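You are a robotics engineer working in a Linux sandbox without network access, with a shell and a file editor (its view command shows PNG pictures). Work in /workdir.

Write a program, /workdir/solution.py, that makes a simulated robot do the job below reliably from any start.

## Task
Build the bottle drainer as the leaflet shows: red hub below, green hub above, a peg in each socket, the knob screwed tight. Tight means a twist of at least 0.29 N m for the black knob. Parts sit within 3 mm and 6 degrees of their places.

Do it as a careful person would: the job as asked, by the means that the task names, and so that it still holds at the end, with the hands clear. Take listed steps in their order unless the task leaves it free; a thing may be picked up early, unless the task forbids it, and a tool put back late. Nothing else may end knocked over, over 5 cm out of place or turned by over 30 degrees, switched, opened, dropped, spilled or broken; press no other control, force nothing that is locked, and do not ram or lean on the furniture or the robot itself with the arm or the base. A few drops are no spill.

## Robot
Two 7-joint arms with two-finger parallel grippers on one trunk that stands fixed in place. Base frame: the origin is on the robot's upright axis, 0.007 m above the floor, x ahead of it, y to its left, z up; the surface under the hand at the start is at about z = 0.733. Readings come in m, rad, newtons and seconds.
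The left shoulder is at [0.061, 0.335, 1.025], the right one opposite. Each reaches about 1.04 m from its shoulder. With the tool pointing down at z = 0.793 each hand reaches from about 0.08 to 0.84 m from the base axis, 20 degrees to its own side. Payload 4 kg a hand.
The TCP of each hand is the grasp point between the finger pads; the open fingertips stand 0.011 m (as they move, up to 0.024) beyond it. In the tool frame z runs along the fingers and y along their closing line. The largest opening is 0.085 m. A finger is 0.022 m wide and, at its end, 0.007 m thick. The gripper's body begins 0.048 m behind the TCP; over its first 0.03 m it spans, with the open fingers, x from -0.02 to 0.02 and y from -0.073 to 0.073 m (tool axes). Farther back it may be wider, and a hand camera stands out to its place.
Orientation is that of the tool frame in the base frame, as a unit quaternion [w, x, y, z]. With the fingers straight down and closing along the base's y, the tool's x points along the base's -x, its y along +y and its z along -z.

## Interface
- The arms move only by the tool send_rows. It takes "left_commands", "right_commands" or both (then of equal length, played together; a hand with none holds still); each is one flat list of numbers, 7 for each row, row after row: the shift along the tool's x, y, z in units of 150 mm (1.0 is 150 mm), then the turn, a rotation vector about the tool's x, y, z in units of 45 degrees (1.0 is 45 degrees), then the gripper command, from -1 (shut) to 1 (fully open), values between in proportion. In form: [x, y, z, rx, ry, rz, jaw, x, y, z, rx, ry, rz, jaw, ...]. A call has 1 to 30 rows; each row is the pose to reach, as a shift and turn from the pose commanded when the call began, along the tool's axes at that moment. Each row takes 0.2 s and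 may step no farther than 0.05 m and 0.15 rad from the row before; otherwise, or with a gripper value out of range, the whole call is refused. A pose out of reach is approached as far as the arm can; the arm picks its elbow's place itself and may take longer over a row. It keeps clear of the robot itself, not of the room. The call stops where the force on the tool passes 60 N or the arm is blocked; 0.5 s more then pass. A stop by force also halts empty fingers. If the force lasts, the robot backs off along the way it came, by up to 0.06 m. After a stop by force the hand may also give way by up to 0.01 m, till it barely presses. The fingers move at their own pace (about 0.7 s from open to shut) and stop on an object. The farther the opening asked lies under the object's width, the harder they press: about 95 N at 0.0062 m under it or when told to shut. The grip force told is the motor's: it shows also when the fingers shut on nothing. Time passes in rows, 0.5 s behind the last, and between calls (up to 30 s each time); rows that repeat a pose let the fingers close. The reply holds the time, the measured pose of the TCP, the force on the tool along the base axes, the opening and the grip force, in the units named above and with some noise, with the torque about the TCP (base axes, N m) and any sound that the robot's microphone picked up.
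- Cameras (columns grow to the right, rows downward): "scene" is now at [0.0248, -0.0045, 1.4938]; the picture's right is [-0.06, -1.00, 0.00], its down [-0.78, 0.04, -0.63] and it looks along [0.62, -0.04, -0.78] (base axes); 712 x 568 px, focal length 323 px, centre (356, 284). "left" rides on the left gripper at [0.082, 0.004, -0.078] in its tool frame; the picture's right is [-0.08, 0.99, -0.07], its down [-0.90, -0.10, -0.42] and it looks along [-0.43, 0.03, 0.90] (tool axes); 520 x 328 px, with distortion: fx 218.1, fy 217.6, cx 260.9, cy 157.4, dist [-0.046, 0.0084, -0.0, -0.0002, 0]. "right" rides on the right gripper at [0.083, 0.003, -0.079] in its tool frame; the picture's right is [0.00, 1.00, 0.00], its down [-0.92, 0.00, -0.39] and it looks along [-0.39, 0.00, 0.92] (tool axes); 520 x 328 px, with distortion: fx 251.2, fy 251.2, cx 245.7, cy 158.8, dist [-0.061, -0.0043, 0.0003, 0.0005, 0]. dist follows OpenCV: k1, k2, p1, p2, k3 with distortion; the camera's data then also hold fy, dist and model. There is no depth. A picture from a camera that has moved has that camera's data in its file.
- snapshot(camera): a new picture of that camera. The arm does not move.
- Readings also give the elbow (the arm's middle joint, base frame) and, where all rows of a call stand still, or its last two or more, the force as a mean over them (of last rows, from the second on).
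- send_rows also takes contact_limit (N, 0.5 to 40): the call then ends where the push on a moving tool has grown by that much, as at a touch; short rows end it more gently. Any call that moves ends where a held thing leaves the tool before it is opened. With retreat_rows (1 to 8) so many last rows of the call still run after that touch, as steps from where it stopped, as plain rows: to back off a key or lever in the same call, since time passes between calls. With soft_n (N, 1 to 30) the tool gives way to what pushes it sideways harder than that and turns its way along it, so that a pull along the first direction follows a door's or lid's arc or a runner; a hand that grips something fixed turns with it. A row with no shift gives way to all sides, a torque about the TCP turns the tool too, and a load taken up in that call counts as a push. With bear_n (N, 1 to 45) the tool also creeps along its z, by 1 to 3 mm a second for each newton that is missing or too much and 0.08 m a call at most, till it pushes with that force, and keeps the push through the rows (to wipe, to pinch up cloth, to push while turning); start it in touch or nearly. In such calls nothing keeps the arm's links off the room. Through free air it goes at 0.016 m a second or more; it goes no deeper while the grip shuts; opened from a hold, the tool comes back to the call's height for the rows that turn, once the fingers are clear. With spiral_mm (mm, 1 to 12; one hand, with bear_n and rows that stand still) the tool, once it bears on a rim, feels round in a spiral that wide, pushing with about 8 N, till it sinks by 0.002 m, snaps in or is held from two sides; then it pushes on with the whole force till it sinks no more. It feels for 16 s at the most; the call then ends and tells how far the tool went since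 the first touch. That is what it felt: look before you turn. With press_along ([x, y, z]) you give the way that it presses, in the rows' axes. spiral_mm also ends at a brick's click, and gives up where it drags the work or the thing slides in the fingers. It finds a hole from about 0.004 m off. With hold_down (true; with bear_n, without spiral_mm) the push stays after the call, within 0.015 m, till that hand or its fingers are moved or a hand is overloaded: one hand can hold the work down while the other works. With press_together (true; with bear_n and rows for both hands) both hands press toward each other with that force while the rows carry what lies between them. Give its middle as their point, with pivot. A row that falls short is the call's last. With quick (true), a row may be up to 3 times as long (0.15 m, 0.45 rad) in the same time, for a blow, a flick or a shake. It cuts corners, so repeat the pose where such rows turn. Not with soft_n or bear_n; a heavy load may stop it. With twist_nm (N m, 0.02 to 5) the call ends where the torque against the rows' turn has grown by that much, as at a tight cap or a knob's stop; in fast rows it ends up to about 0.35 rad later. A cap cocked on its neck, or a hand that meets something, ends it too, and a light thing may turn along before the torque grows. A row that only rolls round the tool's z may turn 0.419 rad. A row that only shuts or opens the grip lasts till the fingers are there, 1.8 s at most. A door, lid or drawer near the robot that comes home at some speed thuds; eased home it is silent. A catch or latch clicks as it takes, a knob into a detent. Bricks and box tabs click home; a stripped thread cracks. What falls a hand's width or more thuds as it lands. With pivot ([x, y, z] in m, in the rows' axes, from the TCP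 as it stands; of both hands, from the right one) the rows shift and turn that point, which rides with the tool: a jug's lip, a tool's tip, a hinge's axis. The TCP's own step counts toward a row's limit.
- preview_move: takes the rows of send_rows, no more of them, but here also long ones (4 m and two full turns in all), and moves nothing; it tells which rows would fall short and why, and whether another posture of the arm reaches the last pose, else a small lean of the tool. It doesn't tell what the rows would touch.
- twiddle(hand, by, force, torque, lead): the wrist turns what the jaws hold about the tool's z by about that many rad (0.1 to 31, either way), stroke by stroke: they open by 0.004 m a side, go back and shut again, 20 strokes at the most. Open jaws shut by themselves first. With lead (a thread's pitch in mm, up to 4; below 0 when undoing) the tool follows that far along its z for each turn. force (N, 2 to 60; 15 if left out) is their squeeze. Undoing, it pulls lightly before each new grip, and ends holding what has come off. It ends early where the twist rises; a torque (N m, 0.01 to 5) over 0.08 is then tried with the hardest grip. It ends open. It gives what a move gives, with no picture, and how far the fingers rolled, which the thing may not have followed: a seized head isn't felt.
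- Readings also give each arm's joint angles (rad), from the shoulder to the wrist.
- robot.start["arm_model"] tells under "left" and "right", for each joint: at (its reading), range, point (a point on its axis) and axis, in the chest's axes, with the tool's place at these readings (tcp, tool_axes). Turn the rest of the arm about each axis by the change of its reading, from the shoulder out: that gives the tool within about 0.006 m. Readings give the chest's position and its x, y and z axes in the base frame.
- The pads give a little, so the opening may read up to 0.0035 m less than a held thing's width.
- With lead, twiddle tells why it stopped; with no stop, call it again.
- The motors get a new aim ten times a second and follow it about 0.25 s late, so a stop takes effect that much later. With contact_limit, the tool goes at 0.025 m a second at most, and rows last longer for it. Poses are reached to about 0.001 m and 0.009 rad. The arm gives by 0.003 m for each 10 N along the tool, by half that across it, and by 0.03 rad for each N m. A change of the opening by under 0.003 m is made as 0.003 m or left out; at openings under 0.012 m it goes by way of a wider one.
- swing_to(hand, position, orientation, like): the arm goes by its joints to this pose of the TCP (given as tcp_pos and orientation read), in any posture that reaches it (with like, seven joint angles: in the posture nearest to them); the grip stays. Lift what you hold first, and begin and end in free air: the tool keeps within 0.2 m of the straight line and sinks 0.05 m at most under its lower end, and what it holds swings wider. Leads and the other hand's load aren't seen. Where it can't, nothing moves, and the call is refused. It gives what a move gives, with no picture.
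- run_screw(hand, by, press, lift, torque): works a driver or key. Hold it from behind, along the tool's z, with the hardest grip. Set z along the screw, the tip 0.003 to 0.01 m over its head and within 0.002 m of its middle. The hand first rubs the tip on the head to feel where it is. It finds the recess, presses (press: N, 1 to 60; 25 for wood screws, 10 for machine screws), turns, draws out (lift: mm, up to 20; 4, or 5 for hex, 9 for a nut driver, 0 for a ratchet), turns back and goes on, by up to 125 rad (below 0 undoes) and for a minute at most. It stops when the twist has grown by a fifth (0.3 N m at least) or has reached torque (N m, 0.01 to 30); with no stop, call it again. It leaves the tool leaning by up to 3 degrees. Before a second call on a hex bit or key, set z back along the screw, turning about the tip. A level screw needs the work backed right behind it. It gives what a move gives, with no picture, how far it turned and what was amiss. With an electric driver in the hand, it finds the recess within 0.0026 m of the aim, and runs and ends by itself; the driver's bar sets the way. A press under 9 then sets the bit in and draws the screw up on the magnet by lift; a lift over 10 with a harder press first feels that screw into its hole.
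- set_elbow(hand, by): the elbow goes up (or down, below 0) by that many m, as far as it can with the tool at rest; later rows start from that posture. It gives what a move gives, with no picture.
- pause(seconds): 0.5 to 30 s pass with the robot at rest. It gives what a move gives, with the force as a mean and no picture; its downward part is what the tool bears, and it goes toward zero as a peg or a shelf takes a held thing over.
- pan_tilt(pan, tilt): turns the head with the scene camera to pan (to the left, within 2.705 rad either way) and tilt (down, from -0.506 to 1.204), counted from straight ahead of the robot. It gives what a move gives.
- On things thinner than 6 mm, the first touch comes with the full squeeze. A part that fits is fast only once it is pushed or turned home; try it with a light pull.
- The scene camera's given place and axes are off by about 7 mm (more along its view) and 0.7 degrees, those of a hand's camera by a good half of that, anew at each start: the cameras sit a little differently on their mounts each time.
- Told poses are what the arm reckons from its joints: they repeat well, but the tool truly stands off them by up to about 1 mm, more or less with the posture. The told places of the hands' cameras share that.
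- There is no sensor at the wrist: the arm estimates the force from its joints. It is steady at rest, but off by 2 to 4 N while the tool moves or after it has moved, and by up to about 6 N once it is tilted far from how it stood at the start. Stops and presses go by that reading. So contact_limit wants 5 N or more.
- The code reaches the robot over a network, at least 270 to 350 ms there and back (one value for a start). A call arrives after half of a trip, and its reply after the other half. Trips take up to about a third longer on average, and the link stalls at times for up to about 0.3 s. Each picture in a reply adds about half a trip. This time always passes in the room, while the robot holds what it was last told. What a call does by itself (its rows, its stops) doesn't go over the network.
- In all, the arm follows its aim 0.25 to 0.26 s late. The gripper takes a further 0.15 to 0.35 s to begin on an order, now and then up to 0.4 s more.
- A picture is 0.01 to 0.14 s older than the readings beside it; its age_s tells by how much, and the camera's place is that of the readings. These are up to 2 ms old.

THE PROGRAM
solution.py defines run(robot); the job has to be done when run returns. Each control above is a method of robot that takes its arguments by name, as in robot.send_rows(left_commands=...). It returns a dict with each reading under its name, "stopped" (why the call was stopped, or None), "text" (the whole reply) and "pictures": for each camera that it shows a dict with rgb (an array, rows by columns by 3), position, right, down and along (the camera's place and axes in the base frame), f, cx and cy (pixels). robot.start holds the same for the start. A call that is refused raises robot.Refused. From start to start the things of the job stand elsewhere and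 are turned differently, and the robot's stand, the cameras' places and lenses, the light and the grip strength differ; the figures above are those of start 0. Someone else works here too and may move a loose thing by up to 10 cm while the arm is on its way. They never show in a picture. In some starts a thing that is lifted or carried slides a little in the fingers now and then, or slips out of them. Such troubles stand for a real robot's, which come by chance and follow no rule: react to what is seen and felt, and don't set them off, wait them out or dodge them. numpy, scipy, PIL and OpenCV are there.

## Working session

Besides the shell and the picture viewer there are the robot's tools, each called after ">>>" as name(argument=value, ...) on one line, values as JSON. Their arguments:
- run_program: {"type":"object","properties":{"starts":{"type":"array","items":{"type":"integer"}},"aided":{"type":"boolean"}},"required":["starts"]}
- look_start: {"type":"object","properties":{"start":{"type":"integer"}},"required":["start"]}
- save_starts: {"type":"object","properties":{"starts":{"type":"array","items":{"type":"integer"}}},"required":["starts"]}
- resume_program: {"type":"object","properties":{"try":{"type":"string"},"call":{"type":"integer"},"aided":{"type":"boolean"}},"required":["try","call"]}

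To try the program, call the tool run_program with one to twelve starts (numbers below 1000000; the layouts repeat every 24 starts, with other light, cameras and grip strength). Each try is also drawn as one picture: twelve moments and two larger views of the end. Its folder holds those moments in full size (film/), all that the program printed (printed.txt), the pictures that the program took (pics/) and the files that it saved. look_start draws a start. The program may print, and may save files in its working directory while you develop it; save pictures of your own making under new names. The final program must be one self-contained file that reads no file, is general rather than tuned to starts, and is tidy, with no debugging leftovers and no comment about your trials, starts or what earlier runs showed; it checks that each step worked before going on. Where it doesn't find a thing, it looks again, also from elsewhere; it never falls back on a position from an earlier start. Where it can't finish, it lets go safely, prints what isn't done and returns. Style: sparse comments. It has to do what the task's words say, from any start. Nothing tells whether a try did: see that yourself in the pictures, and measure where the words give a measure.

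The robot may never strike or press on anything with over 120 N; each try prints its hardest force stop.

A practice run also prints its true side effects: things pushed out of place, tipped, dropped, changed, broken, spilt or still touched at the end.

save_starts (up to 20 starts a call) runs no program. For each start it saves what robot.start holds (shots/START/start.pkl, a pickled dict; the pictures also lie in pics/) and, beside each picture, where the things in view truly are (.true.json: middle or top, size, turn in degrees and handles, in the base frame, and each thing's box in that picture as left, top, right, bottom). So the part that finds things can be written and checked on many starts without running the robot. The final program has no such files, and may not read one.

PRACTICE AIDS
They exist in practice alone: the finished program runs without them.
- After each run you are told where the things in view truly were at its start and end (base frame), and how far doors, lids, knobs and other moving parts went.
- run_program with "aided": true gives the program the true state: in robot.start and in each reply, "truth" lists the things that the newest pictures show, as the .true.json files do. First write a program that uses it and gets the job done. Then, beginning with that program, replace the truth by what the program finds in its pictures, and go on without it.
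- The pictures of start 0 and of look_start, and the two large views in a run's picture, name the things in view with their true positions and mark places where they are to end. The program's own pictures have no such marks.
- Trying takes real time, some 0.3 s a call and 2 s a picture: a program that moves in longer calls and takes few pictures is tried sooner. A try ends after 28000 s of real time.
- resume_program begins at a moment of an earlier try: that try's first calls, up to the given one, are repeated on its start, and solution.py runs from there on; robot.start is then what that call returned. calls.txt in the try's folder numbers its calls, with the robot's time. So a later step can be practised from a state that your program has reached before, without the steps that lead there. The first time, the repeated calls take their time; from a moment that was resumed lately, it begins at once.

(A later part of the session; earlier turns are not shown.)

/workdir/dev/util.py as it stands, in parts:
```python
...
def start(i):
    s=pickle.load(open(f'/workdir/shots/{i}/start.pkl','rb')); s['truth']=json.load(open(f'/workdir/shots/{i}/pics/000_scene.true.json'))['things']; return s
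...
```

```bash
cd /workdir && cat src/10_geometry.py src/20_parts.py
```

```text
"""Builds the bottle drainer: red hub, six pegs, green hub, six pegs, knob."""
from functools import cached_property
from itertools import product

import cv2
import numpy as np
from scipy.spatial.transform import Rotation

HANDS = ("left", "right")
X, Y, UP = np.eye(3)
DOWN = np.diag([-1.0, 1.0, -1.0])
rad = np.radians
norm = np.linalg.norm


# ---------------------------------------------------------------- geometry

def unit(v):
    v = np.asarray(v, float)
    return v / np.maximum(norm(v, axis=-1, keepdims=True), 1e-12)


def rot(vector):
    return Rotation.from_rotvec(vector).as_matrix()


def rotvec(matrix):
    return Rotation.from_matrix(matrix).as_rotvec()


def about(axis, angle):
    return rot(np.multiply.outer(angle, axis))


def heading(angle):
    return np.stack([np.cos(angle), np.sin(angle), np.zeros_like(angle)], -1)


def wrap(angle, period=2 * np.pi):
    return (angle + period / 2) % period - period / 2


def angle_between(a, b):
    return np.arccos(np.clip(np.sum(a * b, -1), -1, 1))


def turn_onto(a, b):
    """Rotation vector of the shortest turn from direction a to direction b."""
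    return unit(np.cross(a, b)) * angle_between(a, b)[..., None]


def slab(origin, direction, half):
    direction = np.where(np.abs(direction) < 1e-12, 1e-12, direction)
    a, b = (-half - origin) / direction, (half - origin) / direction
    return np.minimum(a, b), np.maximum(a, b)


class Cylinder:
    def __init__(self, a, b, radius):
        self.a, self.b, self.radius = np.asarray(a, float), np.asarray(b, float), radius
        self.centre = (self.a + self.b) / 2
        self.half = norm(self.b - self.a) / 2
        self.axis = (self.b - self.centre) / self.half
        self.bound = np.hypot(self.half, radius)

    def placed(self, p, R, scale=1.0):
        return Cylinder(p + R @ self.a * scale, p + R @ self.b * scale, self.radius * scale)

    def distance(self, points):
        d = points - self.centre
        along = d @ self.axis
        radial = np.sqrt(np.maximum(np.einsum("...i,...i", d, d) - along ** 2, 0)) - self.radius
        axial = np.abs(along) - self.half
        return np.where((radial > 0) & (axial > 0), np.sqrt(radial ** 2 + axial ** 2), np.maximum(radial, axial))

    def hides(self, points, eye, skin):
        o, d = points - self.centre, eye - points
        oz, dz = o @ self.axis, d @ self.axis
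        a = np.einsum("ij,ij->i", d, d) - dz ** 2 + 1e-12
        b = np.einsum("ij,ij->i", o, d) - oz * dz
        disc = b * b - a * (np.einsum("ij,ij->i", o, o) - oz ** 2 - (self.radius - skin) ** 2)
        root = np.sqrt(np.maximum(disc, 0))
        enter, leave = slab(oz, dz, self.half - skin)
        enter, leave = np.maximum(enter, (-b - root) / a), np.minimum(leave, (-b + root) / a)
        return np.minimum(leave, 1) > np.maximum(enter, 0)

    def outline(self, eye, count):
        """Points and tangents of the two silhouette lines."""
        d = eye - self.centre
        d = d - self.axis * (d @ self.axis)
        c = min(self.radius / max(norm(d), 1e-9), 1.0)
        d = unit(d) * self.radius
        side = np.cross(self.axis, d) * np.sqrt(1 - c * c)
        points, tangents = line(self.a + c * d, self.b + c * d, count)
        return np.vstack([points + side, points - side]), np.vstack([tangents, tangents])


class Box:
    def __init__(self, centre, half, R=np.eye(3)):
        self.centre, self.half, self.R = np.asarray(centre, float), np.asarray(half, float), R
        self.bound = norm(half)

    def placed(self, p, R, scale=1.0):
        return Box(p + R @ self.centre * scale, self.half * scale, R @ self.R)

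    def distance(self, points):
        d = np.abs((points - self.centre) @ self.R) - self.half
        outside = np.maximum(d, 0)
        deepest = np.maximum(np.maximum(d[..., 0], d[..., 1]), d[..., 2])
        return np.sqrt(np.einsum("...i,...i", outside, outside)) + np.minimum(deepest, 0)

    def hides(self, points, eye, skin):
        enter, leave = slab((points - self.centre) @ self.R, (eye - points) @ self.R, self.half - skin)
        return np.minimum(leave.min(1), 1) > np.maximum(enter.max(1), 0)


def hidden(points, eye, solids, skin=0.0004):
    mask = np.zeros(len(points), bool)
    if len(points) == 0:
        return mask
    middle = points.mean(0)
    spread = norm(points - middle, axis=1).max()
    sight = eye - middle
    for solid in solids:
        offset = solid.centre - middle
        if norm(offset - sight * min(max(offset @ sight / (sight @ sight), 0), 1)) < spread + solid.bound:
            mask |= solid.hides(points, eye, skin)
    return mask


def line(a, b, count):
    steps = np.arange(1, count + 1) / (count + 1)
    return a + np.outer(steps, b - a), np.tile(unit(b - a), (count, 1))


def circle(centre, radius, count, axis=UP):
    spokes = heading(np.arange(count) * 2 * np.pi / count) @ rot(turn_onto(UP, axis)).T
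    return centre + radius * spokes, np.cross(axis, spokes)


def loop(corners, count):
    return [line(a, b, count) for a, b in zip(corners, np.roll(corners, -1, 0))]


def polygon(height, radius, sides, phase=0.0):
    return height * UP + radius * heading(phase + np.arange(sides) * 2 * np.pi / sides)


# ---------------------------------------------------------------- the parts, at nominal size

PEG_LENGTH, PEG_RADIUS = 0.125, 0.006
HUB_HEIGHT, HUB_RADIUS = 0.085, 0.0225
SOCKET_RING, SOCKET_HEIGHT, SOCKET_LEAN, SOCKET_DEPTH = 0.0458, 0.038, rad(40), 0.0277
TRAY_RADIUS, TRAY_RIM, TRAY_FLOOR, BOSS_TOP = 0.108, 0.025, 0.0105, 0.030
POST_TOP, STUD_TOP = 0.200, 0.211
KNOB_HEIGHT, KNOB_RADIUS, KNOB_ENTRY, THREAD_PITCH = 0.034, 0.021, 0.0033, 0.00125
BLOCK_HALF, BLOCK_FLOOR = np.array([0.070, 0.044, 0.019]), 0.008
BLOCK_HOLES = np.array([[x, y, BLOCK_FLOOR] for x in (-0.05, 0, 0.05) for y in (-0.024, 0.024)])
PAD_HALF = np.array([0.0106, 0.0035, 0.01845])


class Shape:
    """Sharp edges, round limbs (cylinder, samples) and solids of a part; origin at its foot."""

    def __init__(self, edges, limbs, solids, height, period, bulk=None):
        self.points = np.vstack([e[0] for e in edges])
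        self.tangents = np.vstack([e[1] for e in edges])
        self.limbs, self.solids, self.bulk = limbs, solids, bulk or solids
        self.height, self.period = height, period


def socket(index):
    """Mouth and frame (z outward) of a hub's socket."""
    turn = about(UP, index * np.pi / 3)
    return turn @ [SOCKET_RING, 0, SOCKET_HEIGHT], turn @ about(Y, SOCKET_LEAN)


def hub_shape(bore_phase):
    body = Cylinder(0 * UP, HUB_HEIGHT * UP, HUB_RADIUS)
    edges = [circle(body.b, HUB_RADIUS, 36), circle(body.a, HUB_RADIUS, 12)]
    edges += loop(polygon(HUB_HEIGHT, 0.0132, 6, bore_phase), 4)
    limbs = [(body, 10)]
    for mouth, frame in map(socket, range(6)):
        axis = frame[:, 2]
        edges += [circle(mouth, 0.010, 12, axis), circle(mouth, 0.0064, 10, axis)]
        limbs.append((Cylinder(mouth - 0.034 * axis, mouth, 0.010), 5))
    return Shape(edges, limbs, [limb for limb, _ in limbs], HUB_HEIGHT, np.pi / 3)


def base_shape():
    foot, shoulder = polygon(BOSS_TOP, 0.0127, 6), polygon(0.195, 0.0127, 6)
    stud = Cylinder(POST_TOP * UP, STUD_TOP * UP, 0.004)
    edges = [circle(TRAY_RIM * UP, TRAY_RADIUS, 72), circle(TRAY_FLOOR * UP, 0.0958, 30),
             circle(0.027 * UP, 0.036, 20), circle(stud.b, stud.radius, 6)]
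    edges += loop(shoulder, 5) + loop(polygon(POST_TOP, 0.0088, 6), 2)
    edges += [line(a, b, 10) for a, b in zip(foot, shoulder)]
    post = [Box(0.0975 * UP, [0.00635, 0.011, 0.0975], about(UP, k * np.pi / 3)) for k in range(3)]
    solids = post + [Cylinder(0 * UP, 0.027 * UP, 0.036), Cylinder(0.1 * UP, POST_TOP * UP, 0.0078), stud]
    rim = polygon(TRAY_RIM - 0.008, TRAY_RADIUS - 0.003, 12)
    bulk = [Cylinder(0 * UP, TRAY_FLOOR * UP, TRAY_RADIUS), Cylinder(0 * UP, BOSS_TOP * UP, 0.036),
            Cylinder(0 * UP, POST_TOP * UP, 0.0125), stud]
    bulk += [Cylinder(a, b, 0.008) for a, b in zip(rim, np.roll(rim, 1, 0))]
    return Shape(edges, [(stud, 2)], solids, STUD_TOP, np.pi / 3, bulk)


def peg_shape():
    rod = Cylinder(0 * UP, PEG_LENGTH * UP, PEG_RADIUS)
    ends = [circle(z * UP, PEG_RADIUS - 0.0003, 10) for z in (0.0003, PEG_LENGTH - 0.0003)]
    return Shape(ends, [(rod, 16)], [rod], PEG_LENGTH, None)


def knob_shape():
    top, under = polygon(KNOB_HEIGHT - 0.0003, KNOB_RADIUS - 0.0003, 8), polygon(0.017, KNOB_RADIUS - 0.0003, 8)
    edges = loop(top, 5) + loop(under, 2) + [circle(0 * UP, 0.0168, 24)]
    edges += [line(a, b, 2) for a, b in zip(under, top)]
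    head = Cylinder(0.017 * UP, KNOB_HEIGHT * UP, 0.0194)
    solids = [head, Cylinder(0 * UP, 0.004 * UP, 0.0168), Cylinder(0 * UP, 0.02 * UP, 0.013)]
    return Shape(edges, [], solids, KNOB_HEIGHT, np.pi / 4, [Cylinder(0 * UP, head.b, 0.02)])


def block_shape():
    top = np.array([[1, 1, 2], [1, -1, 2], [-1, -1, 2], [-1, 1, 2]]) * BLOCK_HALF
    return Shape(loop(top, 8), [], [Box(BLOCK_HALF * UP, BLOCK_HALF)], 2 * BLOCK_HALF[2], np.pi)


def full_block_shape():
    rods = [PEG.solids[0].placed(hole, np.eye(3)) for hole in BLOCK_HOLES]
    edges = [(BLOCK.points, BLOCK.tangents)] + [(PEG.points + hole, PEG.tangents) for hole in BLOCK_HOLES]
    return Shape(edges, [(rod, 10) for rod in rods], BLOCK.solids + rods, BLOCK_FLOOR + PEG_LENGTH, np.pi)


def fingertip(width):
    """How far the fingertips stand beyond the TCP at this opening."""
    return np.sqrt(0.05715 ** 2 - (width / 2 - 0.005) ** 2) - 0.0323


def finger_shape(width):
    tip, edges, solids = fingertip(width), [], []
    for side in (-1, 1):
        pad = Box([0, side * (width / 2 + PAD_HALF[1]), tip - PAD_HALF[2]], PAD_HALF)
        for a, b, count in (((0.7, -1, 1), (-0.7, -1, 1), 10), ((1, -0.47, 0.8), (1, -0.47, -1), 12),
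                            ((1, 1, 0.8), (1, 1, -1), 12), ((-1, -1, 0.8), (-1, -1, -1), 12),
                            ((1, -0.47, -1), (1, 1, -1), 5)):
            edges.append(line(*(pad.centre + PAD_HALF * [1, side, 1] * np.array([a, b])), count))
        solids += [pad,
                   Box([0, side * (width / 2 + 0.012), tip - 0.03], [0.008, 0.005, 0.022]),
                   Box([0, side * (width / 2 + 0.018), tip - 0.072], [0.014, 0.016, 0.034]),
                   Box([0, side * (width / 2 + 0.026), tip - 0.08], [0.02, 0.026, 0.032])]
    return Shape(edges, [], solids, 0.0, None)


def leaflet_shape():
    """An A3 board that leans back along its x."""
    lean = about(Y, rad(30))
    corners = np.array([[0, 0.21, 0], [0, -0.21, 0], [0, -0.21, 0.297], [0, 0.21, 0.297]]) @ lean.T
    board = Box(lean @ [0.01, 0, 0.1485], [0.01, 0.21, 0.1485], lean)
    return Shape(loop(corners, 30), [], [board], 0.257, 2 * np.pi,
                 [Box(board.centre, board.half + 0.004, lean), Box([0.11, 0, 0.05], [0.05, 0.21, 0.05])])


BASE, PEG, KNOB, BLOCK, LEAFLET = base_shape(), peg_shape(), knob_shape(), block_shape(), leaflet_shape()
RED_BORE, GREEN_BORE = np.pi / 6, 0.0
RED_HUB, GREEN_HUB, FULL_BLOCK = hub_shape(RED_BORE), hub_shape(GREEN_BORE), full_block_shape()


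class Thing:
    def __init__(self, name, shape, p, R, scale):
        self.name, self.shape, self.p, self.R, self.scale = name, shape, np.array(p, float), R, scale

    def at(self, p, R=None):
        return Thing(self.name, self.shape, p, self.R if R is None else R, self.scale)

    def take_pose(self, other):
        self.p, self.R = other.p, other.R

    def point(self, local):
        return self.p + np.asarray(local) @ self.R.T * self.scale

    def nudge(self, shift, turn, pivot):
        R = rot(turn)
        self.p, self.R = pivot + shift + R @ (self.p - pivot), R @ self.R

    @property
    def axis(self):
        return self.R[:, 2]

    @property
    def middle(self):
        return self.point(UP * self.shape.height / 2)

    @property
    def solids(self):
        return [s.placed(self.p, self.R, self.scale) for s in self.shape.solids]

    @property
    def bulk(self):
        return [s.placed(self.p, self.R, self.scale) for s in self.shape.bulk]

    def contour(self, eye):
        """Edge points and tangents that the thing itself doesn't hide from the eye."""
        local_eye = (eye - self.p) @ self.R / self.scale
        limbs = [limb.outline(local_eye, count) for limb, count in self.shape.limbs]
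        points = np.vstack([self.shape.points] + [limb[0] for limb in limbs])
        tangents = np.vstack([self.shape.tangents] + [limb[1] for limb in limbs])
        keep = ~hidden(points, local_eye, self.shape.solids)
        return self.point(points[keep]), tangents[keep] @ self.R.T
```

```bash
cd /workdir && cat src/30_vision.py
```

```text
# ---------------------------------------------------------------- pictures and edge fitting

EDGE_BINS = 12


def tool_pose(reply, hand):
    w, x, y, z = reply[hand + "_orientation"]
    return np.array(reply[hand + "_tcp_pos"], float), Rotation.from_quat([x, y, z, w]).as_matrix()


def shoulder_of(reply, hand):
    local = np.array([0.06, 0.33 if hand == "left" else -0.33, 0.0])
    return np.array(reply["chest position"]) + local


def arm_solids(reply, hand):
    p, R = tool_pose(reply, hand)
    shoulder, elbow, wrist = shoulder_of(reply, hand), np.array(reply[hand + "_elbow"]), p - 0.31 * R[:, 2]
    fore = 0.055 * unit(wrist - elbow)
    return [Cylinder(shoulder - 0.3 * UP, shoulder + 0.06 * UP, 0.075), Cylinder(shoulder, elbow, 0.07),
            Cylinder(elbow - fore, wrist + fore, 0.07), Cylinder(wrist, p - 0.07 * R[:, 2], 0.06),
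            Box([0, 0, -0.03], [0.022, 0.075, 0.056]).placed(p, R),
            Box([0.05, 0, -0.125], [0.052, 0.05, 0.067]).placed(p, R)]


def sample(image, uv, mode=cv2.INTER_LINEAR):
    flat = uv.reshape(-1, 2).astype(np.float32)
    padded = np.vstack([flat, np.zeros((-len(flat) % 512, 2), np.float32)]).reshape(-1, 512, 2)
    values = cv2.remap(image, padded, None, mode, borderMode=cv2.BORDER_REPLICATE)
    return values.reshape(-1, *image.shape[2:])[:len(flat)].reshape(uv.shape[:-1] + image.shape[2:])


def told_pose(picture):
    u, _, vt = np.linalg.svd(np.column_stack([picture["right"], picture["down"], picture["along"]]))
    return np.array(picture["position"], float), u @ vt


class Camera:
    """fix corrects the told pose (shift, then turn); tool is the TCP in the told camera frame."""

    def __init__(self, start, name):
        self.name, self.fix = name, np.zeros(6)
        if name in HANDS:
            (eye, axes), (p, R) = told_pose(start["pictures"][name]), tool_pose(start, name)
            self.tool = (p - eye) @ axes, axes.T @ R
            self.eye, self.axes = (eye - p) @ R, R.T @ axes


class View:
    def __init__(self, camera, picture, readings):
        self.camera, self.told, self.rgb = camera, told_pose(picture), np.asarray(picture["rgb"], np.uint8)
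        self.focal = np.array([picture["f"], picture.get("fy", picture["f"])])
        self.centre = np.array([picture["cx"], picture["cy"]])
        self.dist = np.array(picture.get("dist", np.zeros(5)), float)
        self.size = np.array(self.rgb.shape[1::-1])
        self.wobble = np.zeros(6)
        self.robot = [s for hand in HANDS if hand != camera.name for s in arm_solids(readings, hand)]
        self.fingers = None
        if camera.name in HANDS:
            eye, axes = self.told
            self.tool = eye + axes @ camera.tool[0], axes @ camera.tool[1]
            self.fingers = Thing("fingers", finger_shape(readings[camera.name + "_width"]), *self.tool, 1.0)
            self.robot += [Box(s.centre, s.half + 0.0015, s.R) for s in self.fingers.solids]
        self.place()

    def place(self, wobble=True):
        fix = self.camera.fix + self.wobble * wobble
        self.eye, self.R = self.told[0] + self.told[1] @ fix[:3], self.told[1] @ rot(fix[3:])

    def project(self, points):
        q = (points - self.eye) @ self.R
        depth = np.maximum(q[..., 2], 1e-3)
        x, y = q[..., 0] / depth, q[..., 1] / depth
        k1, k2, p1, p2, k3 = self.dist
        r = np.minimum(x * x + y * y, 3.5)
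        gain = 1 + r * (k1 + r * (k2 + r * k3))
        x, y = np.clip(x, -5, 5), np.clip(y, -5, 5)
        return np.stack([x * gain + 2 * p1 * x * y + p2 * (r + 2 * x * x),
                         y * gain + 2 * p2 * x * y + p1 * (r + 2 * y * y)], -1) * self.focal + self.centre

    def rays(self, uv):
        flat = ((np.asarray(uv, float) - self.centre) / self.focal).reshape(-1, 1, 2)
        xy = cv2.undistortPoints(flat, np.eye(3), self.dist).reshape(-1, 2)
        return unit(np.column_stack([xy, np.ones(len(xy))]) @ self.R.T)

    def on_plane(self, uv, z):
        rays = self.rays(uv)
        return self.eye + rays * ((z - self.eye[2]) / np.minimum(rays[:, 2], -1e-3))[:, None]

    def inside(self, uv, margin=3):
        return np.all((uv >= margin) & (uv <= self.size - 1 - margin), -1)

    def sees(self, points, solids=()):
        return self.inside(self.project(points)) & ~hidden(points, self.eye, [*self.robot, *solids])

    def contour(self, thing, solids=(), masked=True):
        """Visible edge points of a thing with their pixels and normals in the picture."""
        points, tangents = thing.contour(self.eye)
        if masked:
            keep = self.sees(points, solids)
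            points, tangents = points[keep], tangents[keep]
        uv = self.project(points)
        return points, uv, unit(self.project(points + 1e-4 * tangents) - uv)[:, ::-1] * [1, -1]

    @cached_property
    def smooth(self):
        return cv2.GaussianBlur(self.rgb.astype(np.float32), (0, 0), 0.7)

    @cached_property
    def gradient(self):
        gx, gy = (cv2.Scharr(self.smooth, cv2.CV_32F, i, 1 - i) / 32 for i in (1, 0))
        xx, yy, xy = (np.einsum("ijk,ijk->ij", a, b) for a, b in ((gx, gx), (gy, gy), (gx, gy)))
        return np.sqrt((xx + yy + np.hypot(xx - yy, 2 * xy)) / 2), np.arctan2(2 * xy, xx - yy) / 2

    @cached_property
    def grain(self):
        return max(float(np.percentile(self.gradient[0][::3, ::3], 35)), 0.6)

    @cached_property
    def edge_distance(self):
        """For each edge direction, the distance in pixels to the nearest such edge."""
        strength, direction = self.gradient
        dx, dy = ((50 * strength * f(direction)).astype(np.int16) for f in (np.cos, np.sin))
        edges = cv2.Canny(dx, dy, 50 * 1.9 * self.grain, 50 * 3.2 * self.grain, L2gradient=True) > 0
        layers = []
        for k in range(EDGE_BINS):
            blank = np.ones(edges.shape, np.uint8)
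            blank[edges] = np.abs(wrap(direction[edges] - k * np.pi / EDGE_BINS, np.pi)) > rad(20)
            layers.append(cv2.distanceTransform(blank, cv2.DIST_L2, 3))
        return np.minimum(layers, 20).astype(np.float16)

    def support(self, uv, normals, tolerance):
        bins = np.round(np.arctan2(normals[:, 1], normals[:, 0]) / np.pi * EDGE_BINS).astype(int) % EDGE_BINS
        pixel = np.clip(np.round(uv).astype(int), 0, self.size - 1)
        gap = self.edge_distance[bins, pixel[..., 1], pixel[..., 0]].astype(np.float32)
        return np.exp(-(np.maximum(gap - 0.5, 0) / tolerance) ** 2) * self.inside(uv, 0)

    def matches(self, thing, reach, solids=(), masked=True):
        """Edge points, their pixel offsets to the picture's edges, weights and d(offset)/d(point)."""
        points, uv, normals = self.contour(thing, solids, masked)
        if len(points) == 0:
            return points, np.zeros(0), np.zeros(0), points
        steps = np.arange(-reach - 1, reach + 1.01, 0.25)
        across = np.array([-1, 0, 1])[:, None, None, None] * (normals[:, ::-1] * [1, -1])[:, None]
        profile = sample(self.smooth, uv[:, None] + steps[:, None] * normals[:, None] + across, cv2.INTER_CUBIC)
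        slope = norm((profile[:, :, 4:] - profile[:, :, :-4]).mean(0), axis=2)
        before, here, after, steps = slope[:, :-2], slope[:, 1:-1], slope[:, 2:], steps[3:-3]
        merit = ((here > before) & (here >= after)) * np.sqrt(here) * np.exp(-(steps / reach) ** 2)
        best = np.arange(len(uv)), merit.argmax(1)
        a, b, c = before[best], here[best], after[best]
        offsets = steps[best[1]] + np.clip(0.125 * (a - c) / np.minimum(a - 2 * b + c, -1e-6), -0.25, 0.25)
        weights = np.clip((b / self.grain - 1.5) / 3, 0, 1) * (merit[best] > 0)
        moved = self.project(points[:, None] + 1e-5 * np.eye(3)) - uv[:, None]
        return points, offsets, weights, np.einsum("ijk,ik->ij", moved, normals) / 1e-5


def robust_step(J, offsets, weights, reach, sigma, state):
    """One reweighted least-squares step; sigma is the prior on the summed steps in state."""
    J, step = J * sigma, np.zeros(len(sigma))
    for width in (1.0, 0.7, 0.5, 0.35, 0.35):
        w = weights / (1 + ((offsets - J @ step) / (width * reach)) ** 2) ** 2
        step = np.linalg.solve(J.T @ (J * w[:, None]) + np.eye(len(sigma)), J.T @ (w * offsets) - state / sigma)
    return step * sigma


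def refine(thing, views, solids, sigma, axes=np.eye(3), pivot=None, reaches=(3, 2, 1.5, 1.5)):
    """Fits the pose to the edges. sigma: allowed shifts along and turns about the given axes."""
    thing, sigma, state = thing.at(thing.p), np.maximum(sigma, 1e-7), np.zeros(6)
    pivot = thing.p if pivot is None else pivot
    for reach in reaches:
        points, offsets, weights, pull = map(np.concatenate, zip(*(v.matches(thing, reach, solids) for v in views)))
        J = np.hstack([pull @ axes, np.cross(points - pivot, pull) @ axes])
        step = robust_step(J, offsets, weights, reach, sigma, state)
        state += step
        thing.nudge(axes @ step[:3], axes @ step[3:], pivot)
    return thing


def agreement(thing, views, solids):
    """Share of the visible outline that the pictures confirm, and the share that is visible."""
    confirmed = visible = total = 0
    for view in views:
        _, uv, normals = view.contour(thing, solids)
        confirmed += view.support(uv, normals, 1.0).sum()
        visible += len(uv)
        total = max(total, len(thing.contour(view.eye)[0]))
    return confirmed / max(visible, 10), visible / total


def best_shift(guesses, views, solids, shifts, tolerance):
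    """The best of all guesses, each tried at all the shifts, with its score."""
    best = -1.0, None
    for guess in guesses:
        score, count = np.zeros(len(shifts)), 0
        for view in views:
            points, _, normals = view.contour(guess, solids)
            thin = slice(None, None, 1 + len(points) * len(shifts) // 150000)
            score += view.support(view.project(points[thin] + shifts[:, None]), normals[thin], tolerance).sum(1)
            count += len(points[thin])
        score /= max(count, 10)
        if score.max() > best[0]:
            best = score.max(), guess.at(guess.p + shifts[score.argmax()])
    return best


def disc(radius, step, u=X, v=Y):
    """Grid points within a disc, the nearest first."""
    n = int(radius / step + 0.5)
    grid = np.array(sorted(product(range(-n, n + 1), repeat=2), key=lambda g: g[0] ** 2 + g[1] ** 2))
    return grid[norm(grid, axis=1) <= n + 0.5] * step @ np.array([u, v])


def calibrate(views, things, reaches):
    """Adjusts the camera mounts, the table height, the parts' size and their places together."""
    cameras = list(dict.fromkeys(v.camera for v in views))
    first_mount = 2 + 3 * len(things)
    first_view = first_mount + 6 * len(cameras)
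    sigma = np.array([0.02, 0.1] + [0.05, 0.05, 0.5] * len(things)
                     + ([0.008] * 3 + [0.015] * 3) * len(cameras) + ([0.0005] * 3 + [0.001] * 3) * len(views))
    state = np.zeros(len(sigma))
    for reach in reaches:
        state[first_mount:] = np.concatenate([c.fix for c in cameras] + [v.wobble for v in views])
        blocks = []
        for k, view in enumerate(views):
            mount = first_mount + 6 * cameras.index(view.camera)
            for i, thing in enumerate(things + [view.fingers] * (view.fingers is not None)):
                on_table = thing is not view.fingers
                view.place(wobble=on_table)
                others = [s for other in things if other is not thing for s in other.solids]
                points, offsets, weights, pull = view.matches(thing, reach, others, masked=on_table)
                J = np.zeros((len(points), len(sigma)))
                J[:, mount:mount + 6] = -np.hstack([pull @ view.R, np.cross(points - view.eye, pull) @ view.R])
                if on_table:
                    lever = points - thing.p
                    J[:, 0], J[:, 1] = pull[:, 2], np.sum(pull * lever, 1) / thing.scale
                    J[:, 2 + 3 * i:5 + 3 * i] = np.column_stack([pull[:, :2], np.cross(lever, pull)[:, 2]])
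                    J[:, first_view + 6 * k:first_view + 6 * k + 6] = J[:, mount:mount + 6]
                blocks.append((J, offsets, weights))
        step = robust_step(*map(np.concatenate, zip(*blocks)), reach, sigma, state)
        for i, thing in enumerate(things):
            dx, dy, turn = step[2 + 3 * i:5 + 3 * i]
            thing.nudge(np.array([dx, dy, step[0]]), turn * UP, thing.p)
            thing.scale += step[1]
        for camera, change in zip(cameras, step[first_mount:first_view].reshape(-1, 6)):
            camera.fix += change
        for view, change in zip(views, step[first_view:].reshape(-1, 6)):
            view.wobble += change
            view.place()
```

```bash
cd /workdir && cat src/40_search.py dev/util.py dev/exp_lib.py dev/t6.py
```

```text
# ---------------------------------------------------------------- finding things

CELL = 0.004
GRID = np.stack(np.meshgrid(np.arange(0.16, 1.12, CELL), np.arange(-0.8, 0.8, CELL), [0.0], indexing="ij"), -1)[:, :, 0]
STANDING = np.array([0.01, 0.01, 0.0007, 0, 0, 0.2])


def tint(view, colour):
    """How red, green, white or black each pixel is."""
    r, g, b = np.moveaxis(np.log(view.smooth + 10), 2, 0)
    if colour == "red":
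        return r - g
    if colour == "green":
        return g - r
    if colour == "white":
        return np.minimum(np.minimum(r, g), b)
    return 0.5 * b - 1.5 * np.maximum(r, g)


def peaks(score, radius, count):
    """Grid places and values of the highest local maxima."""
    size = 2 * int(radius / CELL) + 1
    cells = np.argwhere((score >= cv2.dilate(score, np.ones((size, size)))) & (score > 0))
    cells = sorted(map(tuple, cells), key=lambda cell: -score[cell])[:count]
    return [(GRID[cell], float(score[cell])) for cell in cells]


def shifted(plan, offset):
    move = np.array([[1, 0, -offset[1] / CELL], [0, 1, -offset[0] / CELL]])
    return cv2.warpAffine(plan, move, plan.shape[1::-1], borderMode=cv2.BORDER_REPLICATE)


def in_sight(view, z, solids):
    coarse = GRID[::2, ::2] + z * UP
    mask = view.sees(coarse.reshape(-1, 3), solids).reshape(coarse.shape[:2]).astype(np.uint8)
    return cv2.resize(mask, GRID.shape[1::-1], interpolation=cv2.INTER_NEAREST) > 0


def spots(view, colour, z, inner, outer, solids=(), count=4):
    """Places at height z where a patch of that colour stands out from its surroundings."""
    plan = sample(tint(view, colour), view.project(GRID + z * UP))
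    fine = cv2.GaussianBlur(plan, (0, 0), 1.2)
    around = np.sort([shifted(fine, offset) for offset in polygon(0, outer, 12)], 0)
    score = cv2.GaussianBlur(plan, (0, 0), inner / CELL / 2) - around[8]
    return [(p + z * UP, value) for p, value in peaks(score * in_sight(view, z, solids), outer / 2, count)]


def contrast(thing, views, colour, solids):
    """How much more of that colour the thing's picture has than a band around it."""
    values = []
    for view in views:
        uv = view.contour(thing, solids)[1]
        if len(uv) < 10:
            continue
        low, high = np.maximum(uv.min(0) - 8, 0), np.minimum(uv.max(0) + 8, view.size - 1)
        pixels = np.stack(np.meshgrid(*np.linspace(low, high, 40).T), -1).reshape(-1, 2)
        rays, reach = view.rays(pixels), norm(thing.middle - view.eye)
        free = view.sees(view.eye + rays * reach, solids)
        within = hidden(view.eye + rays * (reach + 0.3), view.eye, thing.bulk)
        level = sample(tint(view, colour), pixels)
        if (free & within).sum() > 5 and (free & ~within).sum() > 5:
            values.append(np.median(level[free & within]) - np.median(level[free & ~within]))
    return float(np.mean(values)) if values else 0.0


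def settle(guess, views, solids, radius, yaw_range=None, sigma=STANDING):
    """Searches round a guess, sliding it over the table and turning it, then fits it closely."""
    pixel = min(norm(guess.middle - v.eye) / v.focal[0] for v in views)
    arm = max(norm((guess.point(guess.shape.points) - guess.middle)[:, :2], axis=1).max(), 0.01)
    step = max(2 * pixel, radius / 10)
    if yaw_range is None:
        yaw_range = (guess.shape.period or 0) / 2
    count = int(np.ceil(yaw_range * arm / (1.5 * step)))
    turns = [about(UP, a) for a in np.linspace(-yaw_range, yaw_range, 2 * count + 1)]
    guesses = [guess.at(guess.middle + R @ (guess.p - guess.middle), R @ guess.R) for R in turns]
    found = best_shift(guesses, views, solids, disc(radius, step), step / pixel)[1]
    if step > 3 * pixel:
        return settle(found, views, solids, 2 * step, min(yaw_range, 2 * step / arm), sigma)
    return refine(found, views, solids, sigma, pivot=found.middle)


def post_yaw(base, views, solids):
    """Turns the base to where its six-sided post fits best."""
    guesses = [base.at(base.p, about(UP, a)) for a in rad(np.arange(0, 60, 3))]
    return best_shift(guesses, views, solids, disc(0.001, 0.0005), 1.0)[1]


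def block_guesses(view, z, solids, count=5):
    """Places and turns at which six thin white uprights stand in two rows."""
    width = 2 * int(2 * PEG_RADIUS * view.focal[0] / (view.eye[2] - z - PEG_LENGTH)) + 1
    ridge = np.minimum(cv2.morphologyEx(tint(view, "white"), cv2.MORPH_TOPHAT, np.ones((width, width))), 0.7)
    layers = np.sort([sample(ridge, view.project(GRID + (z + h) * UP)) for h in np.linspace(0.045, 0.125, 8)], 0)
    below = sample(ridge, view.project(GRID + (z + 0.015) * UP))
    upright = cv2.GaussianBlur(layers[:6].mean(0) - 0.2 * below, (0, 0), 0.7) * in_sight(view, z + 0.08, solids)
    upright -= cv2.GaussianBlur(upright, (0, 0), 5)
    turns = about(UP, rad(np.arange(0, 180, 5)))
    scores = np.array([sum(shifted(upright, 0.97 * R @ hole) for hole in BLOCK_HOLES) for R in turns])
    found = []
    for p, _ in peaks(scores.max(0), 0.03, count):
        i, j = np.round((p - GRID[0, 0])[:2] / CELL).astype(int)
        found.append((p + z * UP, turns[scores[:, i, j].argmax()]))
    return found


def find_leaflet(base, views, solids):
    """The board behind the base: bright within its outline and darker outside it."""
    best = -1.0, None
    shifts = disc(0.27, 0.008) + [0.25, 0, 0]
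    for yaw in rad(np.arange(-45, 46, 3)):
        guess = Thing("leaflet", LEAFLET, base.p, about(UP, yaw), 1.0)
        edge = guess.point(LEAFLET.points[::3])
        inward = 0.01 * np.cross(LEAFLET.tangents[::3], LEAFLET.solids[0].R[:, 0]) @ guess.R.T
        step = 0
        for view in views:
            white = tint(view, "white")
            inner, outer = (sample(white, view.project(edge + d + shifts[:, None])) for d in (inward, -inward))
            step = step + np.clip(inner - outer, -0.3, 0.6).mean(1) + 0.3 * inner.mean(1)
        if step.max() > best[0]:
            best = step.max(), guess.at(base.p + shifts[step.argmax()])
    return refine(best[1], views, solids, STANDING, reaches=(5, 3, 2))


def seat_camera(view):
    """First correction of a hand camera's place, from where it sees its own open fingers."""
    layers = [disc(0.01, 0.0008, *view.R.T[:2]) + depth * view.R[:, 2] for depth in np.arange(-0.016, 0.017, 0.002)]
    covering, view.robot = view.robot, []
    fingers = best_shift([view.fingers], [view], [], np.vstack(layers), 2.0)[1]
    fingers = refine(fingers, [view], [], [0.01] * 3 + [0.01] * 3)
    found = agreement(fingers, [view], [])[0] > 0.55
    view.robot = covering
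    if found:
        view.camera.fix[:3] += (view.fingers.p - fingers.p) @ view.R
        view.place()
    return found


import pickle, json, sys, time
from sol import *
np.set_printoptions(precision=4,suppress=True,linewidth=170)
def start(i):
    s=pickle.load(open(f'/workdir/shots/{i}/start.pkl','rb')); s['truth']=json.load(open(f'/workdir/shots/{i}/pics/000_scene.true.json'))['things']; return s
def true_things(T):
    b=[t for t in T if t['name']=='drainer base'][0]; z=b['centre'][2]-b['size'][2]/2; z=(z+b['foot_top_z'][0])/2; s=(b['size'][0]/.216+b['size'][2]/.211+b['size'][1]/.2106)/3; out={}
    for t in T:
        for n,sh,off in(('drainer base',BASE,30),('red hub',RED_HUB,0),('green hub',GREEN_HUB,30),('black knob',KNOB,0)):
            if t['name']==n: out[n]=Thing(n,sh,[*t['centre'][:2],z],about(UP,rad(t['yaw']+off)),s)
    P=np.array([t['centre'] for t in T if 'peg' in t['name']])
    if len(P)==12:
        for k in (0,1):
            Q=P[6*k:6*k+6]; d=Q[2]+Q[5]-Q[0]-Q[3]; out['block%d'%k]=Thing('block',FULL_BLOCK,[*Q.mean(0)[:2],z],about(UP,np.arctan2(d[1],d[0])),s)
    return out
def overlay(v,things,s=2,solids=(),gamma=.7,masked=True):
    im=cv2.resize(v.rgb[...,::-1],None,fx=s,fy=s,interpolation=cv2.INTER_CUBIC); im=(255*(im/255.)**gamma).astype(np.uint8)
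    for t in things:
        oth=[x for o in things if o is not t and o.name!='fingers' for x in o.solids]+list(solids)
        _,uv,n=v.contour(t,oth,masked and t.name!='fingers'); sup=v.support(uv,n,1.)
        for p,w in zip(uv,sup): cv2.circle(im,tuple(np.round((p+.5)*s-.5).astype(int).tolist()),1 if s>1 else 0,(255,255,0) if w>.5 else (255,0,255),-1)
    return im
def tile(ims,cols,out='/workdir/view/a.png'):
    ims=list(ims)
    while len(ims)%cols: ims.append(ims[0]*0)
    cv2.imwrite(out,np.vstack([np.hstack(ims[i:i+cols]) for i in range(0,len(ims),cols)]))
def cams(s): return {c:Camera(s,c) for c in('scene','left','right')}
def mkview(C,r,name=None,readings=None):
    name=name or list(r['pictures'])[0]; return View(C[name],r['pictures'][name],readings or r.get('last',r))
import numpy as np, pickle, time, os
from scipy.spatial.transform import Rotation as Rot
np.set_printoptions(precision=4,suppress=True,linewidth=200)
DOWN=np.diag([-1.,1,-1]); UP=np.array([0,0,1.]); d=np.radians
def rz(a): return Rot.from_rotvec([0,0,a]).as_matrix()
def ry(a): return Rot.from_rotvec([0,a,0]).as_matrix()
def ori(az,tilt): return rz(d(az))@ry(-d(tilt))@DOWN
def pose(r,h):
    q=r[h+'_orientation']; return np.array(r[h+'_tcp_pos']),Rot.from_quat([*q[1:],q[0]]).as_matrix()
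class A:
    def __init__(s,robot):
        s.r=robot; s.last=robot.start; s.cmd={h:pose(robot.start,h) for h in('left','right')}; s.jaw={h:robot.start[h+'_width']/.0425-1 if robot.start[h+'_grasp_force']<5 else -1 for h in('left','right')}; s.log=[]; s.n=0
    def tell(s,h,tag):
        r=s.last; pm,Rm=pose(r,h); s.n+=1
        skip=('time','left_','right_','chest','head pan')
        print(s.n,tag,h[0],r['time'],'err',np.round((pm-s.cmd[h][0])*1e3,1),'F',r[h+'_ft_force'],'T',r[h+'_wrist_torque'],'w',r[h+'_width'],r[h+'_grasp_force'],'q',np.round(r[h+'_joint angles'],1),[l for l in r['text'].split('\n') if not l.startswith(skip) and 'joints allow' not in l])
    def sync(s,h): s.cmd[h]=pose(s.last,h)
    def move(s,h,p=None,R=None,w=None,step=.04,tag='move',hold=0,**kw):
        if w is not None: s.jaw[h]=w/.0425-1
        p0,R0=s.cmd[h]; p=p0 if p is None else p; R=R0 if R is None else R
        dd=R0.T@(np.array(p)-p0); w=Rot.from_matrix(R0.T@R).as_rotvec()
        n=max(1,int(np.ceil(max(np.linalg.norm(dd)/step,np.linalg.norm(w)/.14)))); rows=[]
        for i in list(range(1,n+1))+[n]*hold: rows+=[*(dd*i/n/.15),*(w*i/n/(np.pi/4)),min(1,s.jaw[h])]
        s.last=s.r.send_rows(**{h+'_commands':[float(x) for x in rows]},**kw)
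        s.cmd[h]=(np.array(p),R); s.tell(h,tag); pm,Rm=pose(s.last,h)
        if s.last['stopped'] or 'bear_n' in kw or np.linalg.norm(pm-p)>.004 or Rot.from_matrix(Rm@R.T).magnitude()>.03: s.sync(h)
        return s.last
    def snap(s,c,tag):
        r=s.r.snapshot(camera=c); r['tag']=tag; r['last']=s.last; s.log.append(r); s.n+=1; return r
    def truth(s,*names):
        T={}
        for t in s.snap('scene','scene')['truth']: T.setdefault(t['name'],[]).append(t)
        for n in names: print('   ',[(t['centre'],t['yaw'],t['tilt']) for t in T.get(n,[])])
        return T
from util import *
import os
ids=sorted(int(x) for x in os.listdir('../shots'))
for i in ids:
    S=start(i); C=cams(S); v=mkview(C,S,'scene'); T=true_things(S['truth']); z=.74; t0=time.time(); o=[]; sol=[]
    def err(t,n): return round(1e3*norm((t.p-T[n].p)[:2])) if n in T else -1
    sg=STANDING*[1,1,10,1,1,1]
    for n,sh,col,h,a,b in(('drainer base',BASE,'red',.02,.09,.135),('red hub',RED_HUB,'red',.04,.035,.075),('green hub',GREEN_HUB,'green',.04,.035,.075),('black knob',KNOB,'black',.02,.02,.04)):
        c=[]
        for p,val in spots(v,col,z+h,a,b,sol):
            t=settle(Thing(n,sh,p-h*UP,np.eye(3),.97),[v],sol,.02,0 if sh is BASE else None,sg); c.append((round(float(agreement(t,[v],sol)[0]),2),round(val,2),err(t,n),t))
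        c.sort(key=lambda x:-x[0]-min(x[1],.5)); o.append(n[:3]+' %.2f %.2f %d|%.2f %.2f'%(c[0][:3]+c[1][:2])); sol+=c[0][3].bulk
        if sh is BASE:
            lf=find_leaflet(c[0][3],[v],sol); o.append('L%.2f'%agreement(lf,[v],sol)[0]); sol+=lf.solids
    c=[]
    for p,R in block_guesses(v,z,sol,8):
        t=settle(Thing('b',FULL_BLOCK,p,R,.97),[v],sol,.012,.1,sg); c.append((round(float(agreement(t,[v],sol)[0]),2),min(err(t,'block0'),err(t,'block1'))))
    print(i,*o,sorted(c)[:-5:-1],[int(seat_camera(mkview(C,S,h))) for h in HANDS],round(time.time()-t0))
```

View /workdir/start0/pics/000_scene.png

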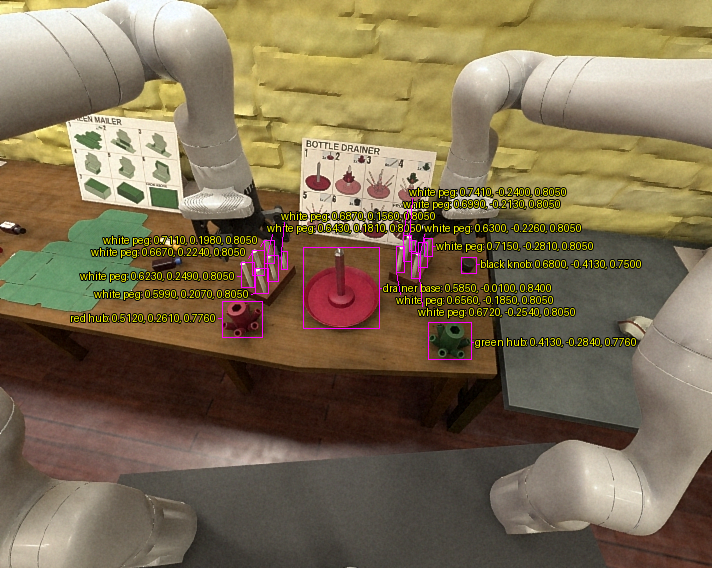

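```bash
cd /workdir && cat solution.py | tail -40; ls runs/*; cat dev/k1.py; python -c "
import pickle
s=pickle.load(open('shots/0/start.pkl','rb'))
print([k for k in s]); print(s['arm_model']); print(s['text'])
"; cat shots/0/pics/000_scene.true.json | python -c "
import json,sys
d=json.load(sys.stdin)
for t in d['things']: print({k:v for k,v in t.items() if k!='box'})"
```

```text
np.set_printoptions(precision=4,suppress=True,linewidth=200)
DOWN=np.diag([-1.,1,-1]); UP=np.array([0,0,1.]); d=np.radians
def rz(a): return Rot.from_rotvec([0,0,a]).as_matrix()
def ry(a): return Rot.from_rotvec([0,a,0]).as_matrix()
def ori(az,tilt): return rz(d(az))@ry(-d(tilt))@DOWN
def pose(r,h):
    q=r[h+'_orientation']; return np.array(r[h+'_tcp_pos']),Rot.from_quat([*q[1:],q[0]]).as_matrix()
class A:
    def __init__(s,robot):
        s.r=robot; s.last=robot.start; s.cmd={h:pose(robot.start,h) for h in('left','right')}; s.jaw={h:robot.start[h+'_width']/.0425-1 if robot.start[h+'_grasp_force']<5 else -1 for h in('left','right')}; s.log=[]; s.n=0
    def tell(s,h,tag):
        r=s.last; pm,Rm=pose(r,h); s.n+=1
        skip=('time','left_','right_','chest','head pan')
        print(s.n,tag,h[0],r['time'],'err',np.round((pm-s.cmd[h][0])*1e3,1),'F',r[h+'_ft_force'],'T',r[h+'_wrist_torque'],'w',r[h+'_width'],r[h+'_grasp_force'],'q',np.round(r[h+'_joint angles'],1),[l for l in r['text'].split('\n') if not l.startswith(skip) and 'joints allow' not in l])
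    def sync(s,h): s.cmd[h]=pose(s.last,h)
    def move(s,h,p=None,R=None,w=None,step=.04,tag='move',hold=0,**kw):
        if w is not None: s.jaw[h]=w/.0425-1
        p0,R0=s.cmd[h]; p=p0 if p is None else p; R=R0 if R is None else R
        dd=R0.T@(np.array(p)-p0); w=Rot.from_matrix(R0.T@R).as_rotvec()
        n=max(1,int(np.ceil(max(np.linalg.norm(dd)/step,np.linalg.norm(w)/.14)))); rows=[]
        for i in list(range(1,n+1))+[n]*hold: rows+=[*(dd*i/n/.15),*(w*i/n/(np.pi/4)),min(1,s.jaw[h])]
        s.last=s.r.send_rows(**{h+'_commands':[float(x) for x in rows]},**kw)
        s.cmd[h]=(np.array(p),R); s.tell(h,tag); pm,Rm=pose(s.last,h)
        if s.last['stopped'] or 'bear_n' in kw or np.linalg.norm(pm-p)>.004 or Rot.from_matrix(Rm@R.T).magnitude()>.03: s.sync(h)
        return s.last
    def snap(s,c,tag):
        r=s.r.snapshot(camera=c); r['tag']=tag; r['last']=s.last; s.log.append(r); s.n+=1; return r
    def truth(s,*names):
        T={}
        for t in s.snap('scene','scene')['truth']: T.setdefault(t['name'],[]).append(t)
        for n in names: print('   ',[(t['centre'],t['yaw'],t['tilt']) for t in T.get(n,[])])
        return T
def run(robot):
    a=A(robot); T=a.truth('black knob'); z0=.733; h='right'; p0,R=a.cmd[h]
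    az=np.degrees(np.arctan2(-R[1,0],-R[0,0])); k=T['black knob'][0]['yaw']+22.5; az2=az+90+(k-az)%45
    a.move(h,R=ori(az2,0),w=.06); a.move(h,w=0,tag='grip'); a.move(h,bear_n=40,hold=6,tag='bear',hold_down=True)
    for i in range(30):
        r=robot.send_rows(right_commands=[0,0,0,0,0,2/45,-1,0,0,0,0,0,4/45,-1]+[0,0,0,0,0,6/45,-1]*4,bear_n=40,hold_down=True); a.last=r
        R=pose(r,h)[1]; T=a.truth()
        print(i,round(np.degrees(np.arctan2(-R[1,0],-R[0,0]))-az2,1),r[h+'_ft_force'],r[h+'_wrist_torque'],r[h+'_width'],T['black knob'][0]['yaw'],T['drainer base'][0]['yaw'],[l for l in r['text'].split('\n') if not l.startswith(('time','left','right','chest','head pan'))])
runs/003_start0:
calls.txt
film
film.png
log.pkl
pics
printed.txt
solution.py

runs/004_start0:
calls.txt
film
film.png
log.pkl
pics
printed.txt
solution.py

runs/006_start0:
calls.txt
film
film.png
log.pkl
pics
printed.txt
solution.py

runs/007_start0:
calls.txt
film
film.png
log.pkl
pics
printed.txt
solution.py

runs/008_start0:
calls.txt
film
film.png
pics
printed.txt
solution.py
from geo import *
np.set_printoptions(precision=4,suppress=True,linewidth=160)
s=pickle.load(open('../shots/0/start.pkl','rb'))
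for h in('left','right'):
    m=s['arm_model'][h]; R=np.eye(3); t=np.zeros(3); pts=[];ax=[]
    for p,a,q in zip(np.array(m['point']),np.array(m['axis']),m['at']):
        pts.append(R@p+t); ax.append(R@a); Q=rot(-unit(a)*q); t=t+R@(p-Q@p); R=R@Q
    print(np.hstack([pts,ax])); print(R@m['tcp']+t); print(R@np.array(m['tool_axes']).T)
for i in range(24):
    s=pickle.load(open(f'../shots/{i}/start.pkl','rb')); o=[]
    for h in('left','right'):
        p=s['pictures'][h]; q=s[h+'_orientation']; R=Rot.from_quat([*q[1:],q[0]]).as_matrix()
        o+=[np.round(s[h+'_tcp_pos'],2),round(s[h+'_joint angles'][6],1),p['f'],np.round((p['position']-s[h+'_tcp_pos'])@R*1e3),np.round(p['along']@R,2)[:2]]
    print(i,*o,s['pictures']['scene']['f'],s['pictures']['left']['rgb'].shape[:2])
['stopped', 'text', 'time', 'left_tcp_pos', 'left_orientation', 'left_ft_force', 'left_wrist_torque', 'left_width', 'left_grasp_force', 'left_joint angles', 'left_elbow', 'right_tcp_pos', 'right_orientation', 'right_ft_force', 'right_wrist_torque', 'right_width', 'right_grasp_force', 'right_joint angles', 'right_elbow', 'chest position', 'chest axes', 'head pan, tilt', 'pictures', 'arm_model']
{'left': {'at': [0.10228, 0.29077, -0.48468, 1.4001, 0.13491, 1.4837, 2.5604], 'range': [[-3.05433, 3.05433], [-2.19911, 2.19911], [-3.05433, 3.05433], [0.03491, 2.53073], [-3.05433, 3.05433], [-2.04204, 2.04204], [-3.05433, 3.05433]], 'point': [[0.06, 0.33, -0.1284], [0.0606, 0.3353, 0.0], [0.1212, 0.3355, 0.2015], [0.1778, 0.324, 0.4039], [0.3479, 0.2047, 0.3866], [0.436, 0.1466, 0.3773], [0.4359, 0.1465, 0.2099]], 'axis': [[0.0, 0.0, -1.0], [0.1022, 0.9948, 0.0], [0.2852, -0.0293, 0.958], [0.5344, 0.8346, -0.1336], [0.8325, -0.5471, -0.0873], [0.5492, 0.8357, 0.0004], [-0.0001, 0.0006, -1.0]], 'slides': [False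, False, False, False, False, False, False], 'tcp': [0.4359, 0.1466, 0.0678], 'tool_axes': [[-1.0, 0.0002, 0.0001], [0.0002, 1.0, 0.0006], [-0.0001, 0.0006, -1.0]]}, 'right': {'at': [-0.31643, 0.47543, -0.85347, 1.47655, 0.36111, 1.35385, 2.58082], 'range': [[-3.05433, 3.05433], [-2.19911, 2.19911], [-3.05433, 3.05433], [0.03491, 2.53073], [-3.05433, 3.05433], [-2.04204, 2.04204], [-3.05433, 3.05433]], 'point': [[0.06, -0.33, -0.1284], [0.0583, -0.3351, 0.0], [0.1479, -0.3711, 0.187], [0.2366, -0.3958, 0.3763], [0.4063, -0.2824, 0.3335], [0.4939, -0.2273, 0.3106], [0.4937, -0.2273, 0.1432]], 'axis': [[0.0, 0.0, 1.0], [0.3111, 0.9504, 0.0], [-0.435, 0.1424, -0.8891], [-0.4322, 0.8332, 0.3449], [-0.8274, -0.5185, 0.2159], [-0.5311, 0.8473, -0.0001], [0.0006, 0.0005, 1.0]], 'slides': [False, False, False, False, False, False, False], 'tcp': [0.4936, -0.2273, 0.0011], 'tool_axes': [[-1.0, 0.0009, 0.0006], [0.0009, 1.0, -0.0005], [-0.0006, -0.0005, -1.0]]}}
time: 0.0
left_tcp_pos: [0.4359, 0.1468, 1.0926]
left_orientation: [0.0, 0.0, 1.0, 0.0]
left_ft_force: [0.0, 0.0, 0.0]
left_wrist_torque: [0.0, 0.0, 0.0]
left_width: 0.0852
left_grasp_force: 0.1
left_joint angles: [0.103, 0.291, -0.485, 1.4, 0.134, 1.484, 2.56]
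left_elbow: [0.1781, 0.3241, 1.429]
right_tcp_pos: [0.4936, -0.2274, 1.0259]
right_orientation: [0.0, 0.0, 1.0, 0.0]
right_ft_force: [0.0, 0.0, 0.0]
right_wrist_torque: [0.0, 0.0, 0.0]
right_width: 0.0852
right_grasp_force: 0.1
right_joint angles: [-0.316, 0.475, -0.853, 1.477, 0.361, 1.354, 2.581]
right_elbow: [0.2371, -0.3959, 1.401]
chest position: [-0.0001, -0.0001, 1.025]
chest axes: [[1.0, 0.0001, 0.0], [-0.0001, 1.0, 0.0], [0.0, 0.0, 1.0]]
head pan, tilt: [-0.056, 0.895]
{'name': 'drainer base', 'centre': [0.585, -0.01, 0.84], 'size': [0.219, 0.214, 0.214], 'yaw': -24.0, 'tilt': 0, 'foot_top_z': [0.733, 0.947]}
{'name': 'white peg', 'centre': [0.623, 0.249, 0.805], 'size': [0.012, 0.012, 0.127], 'yaw': -14.0, 'tilt': 0, 'foot_top_z': [0.741, 0.868]}
{'name': 'white peg', 'centre': [0.667, 0.224, 0.805], 'size': [0.012, 0.012, 0.127], 'yaw': -27.0, 'tilt': 0, 'foot_top_z': [0.741, 0.868]}
{'name': 'white peg', 'centre': [0.711, 0.198, 0.805], 'size': [0.012, 0.012, 0.127], 'yaw': -54.0, 'tilt': 0, 'foot_top_z': [0.741, 0.868]}
{'name': 'white peg', 'centre': [0.599, 0.207, 0.805], 'size': [0.012, 0.012, 0.127], 'yaw': -73.0, 'tilt': 0, 'foot_top_z': [0.741, 0.868]}
{'name': 'white peg', 'centre': [0.643, 0.181, 0.805], 'size': [0.012, 0.012, 0.127], 'yaw': 96.0, 'tilt': 0, 'foot_top_z': [0.741, 0.868]}
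{'name': 'white peg', 'centre': [0.687, 0.156, 0.805], 'size': [0.012, 0.012, 0.127], 'yaw': 144.0, 'tilt': 0, 'foot_top_z': [0.741, 0.868]}
{'name': 'red hub', 'centre': [0.512, 0.261, 0.776], 'size': [0.11, 0.099, 0.086], 'yaw': 116.0, 'tilt': 0, 'foot_top_z': [0.733, 0.819]}
{'name': 'white peg', 'centre': [0.656, -0.185, 0.805], 'size': [0.012, 0.012, 0.127], 'yaw': 107.0, 'tilt': 0, 'foot_top_z': [0.741, 0.868]}
{'name': 'white peg', 'centre': [0.699, -0.213, 0.805], 'size': [0.012, 0.012, 0.127], 'yaw': 166.0, 'tilt': 0, 'foot_top_z': [0.741, 0.868]}
{'name': 'white peg', 'centre': [0.741, -0.24, 0.805], 'size': [0.012, 0.012, 0.127], 'yaw': 108.0, 'tilt': 0, 'foot_top_z': [0.741, 0.868]}
{'name': 'white peg', 'centre': [0.63, -0.226, 0.805], 'size': [0.012, 0.012, 0.127], 'yaw': 69.0, 'tilt': 0, 'foot_top_z': [0.741, 0.868]}
{'name': 'white peg', 'centre': [0.672, -0.254, 0.805], 'size': [0.012, 0.012, 0.127], 'yaw': -112.0, 'tilt': 0, 'foot_top_z': [0.741, 0.868]}
{'name': 'white peg', 'centre': [0.715, -0.281, 0.805], 'size': [0.012, 0.012, 0.127], 'yaw': -170.0, 'tilt': 0, 'foot_top_z': [0.741, 0.868]}
{'name': 'green hub', 'centre': [0.413, -0.284, 0.776], 'size': [0.099, 0.11, 0.086], 'yaw': -129.0, 'tilt': 0, 'foot_top_z': [0.733, 0.819]}
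{'name': 'black knob', 'centre': [0.68, -0.413, 0.75], 'size': [0.043, 0.043, 0.035], 'yaw': 158.0, 'tilt': 0, 'foot_top_z': [0.733, 0.768]}
```

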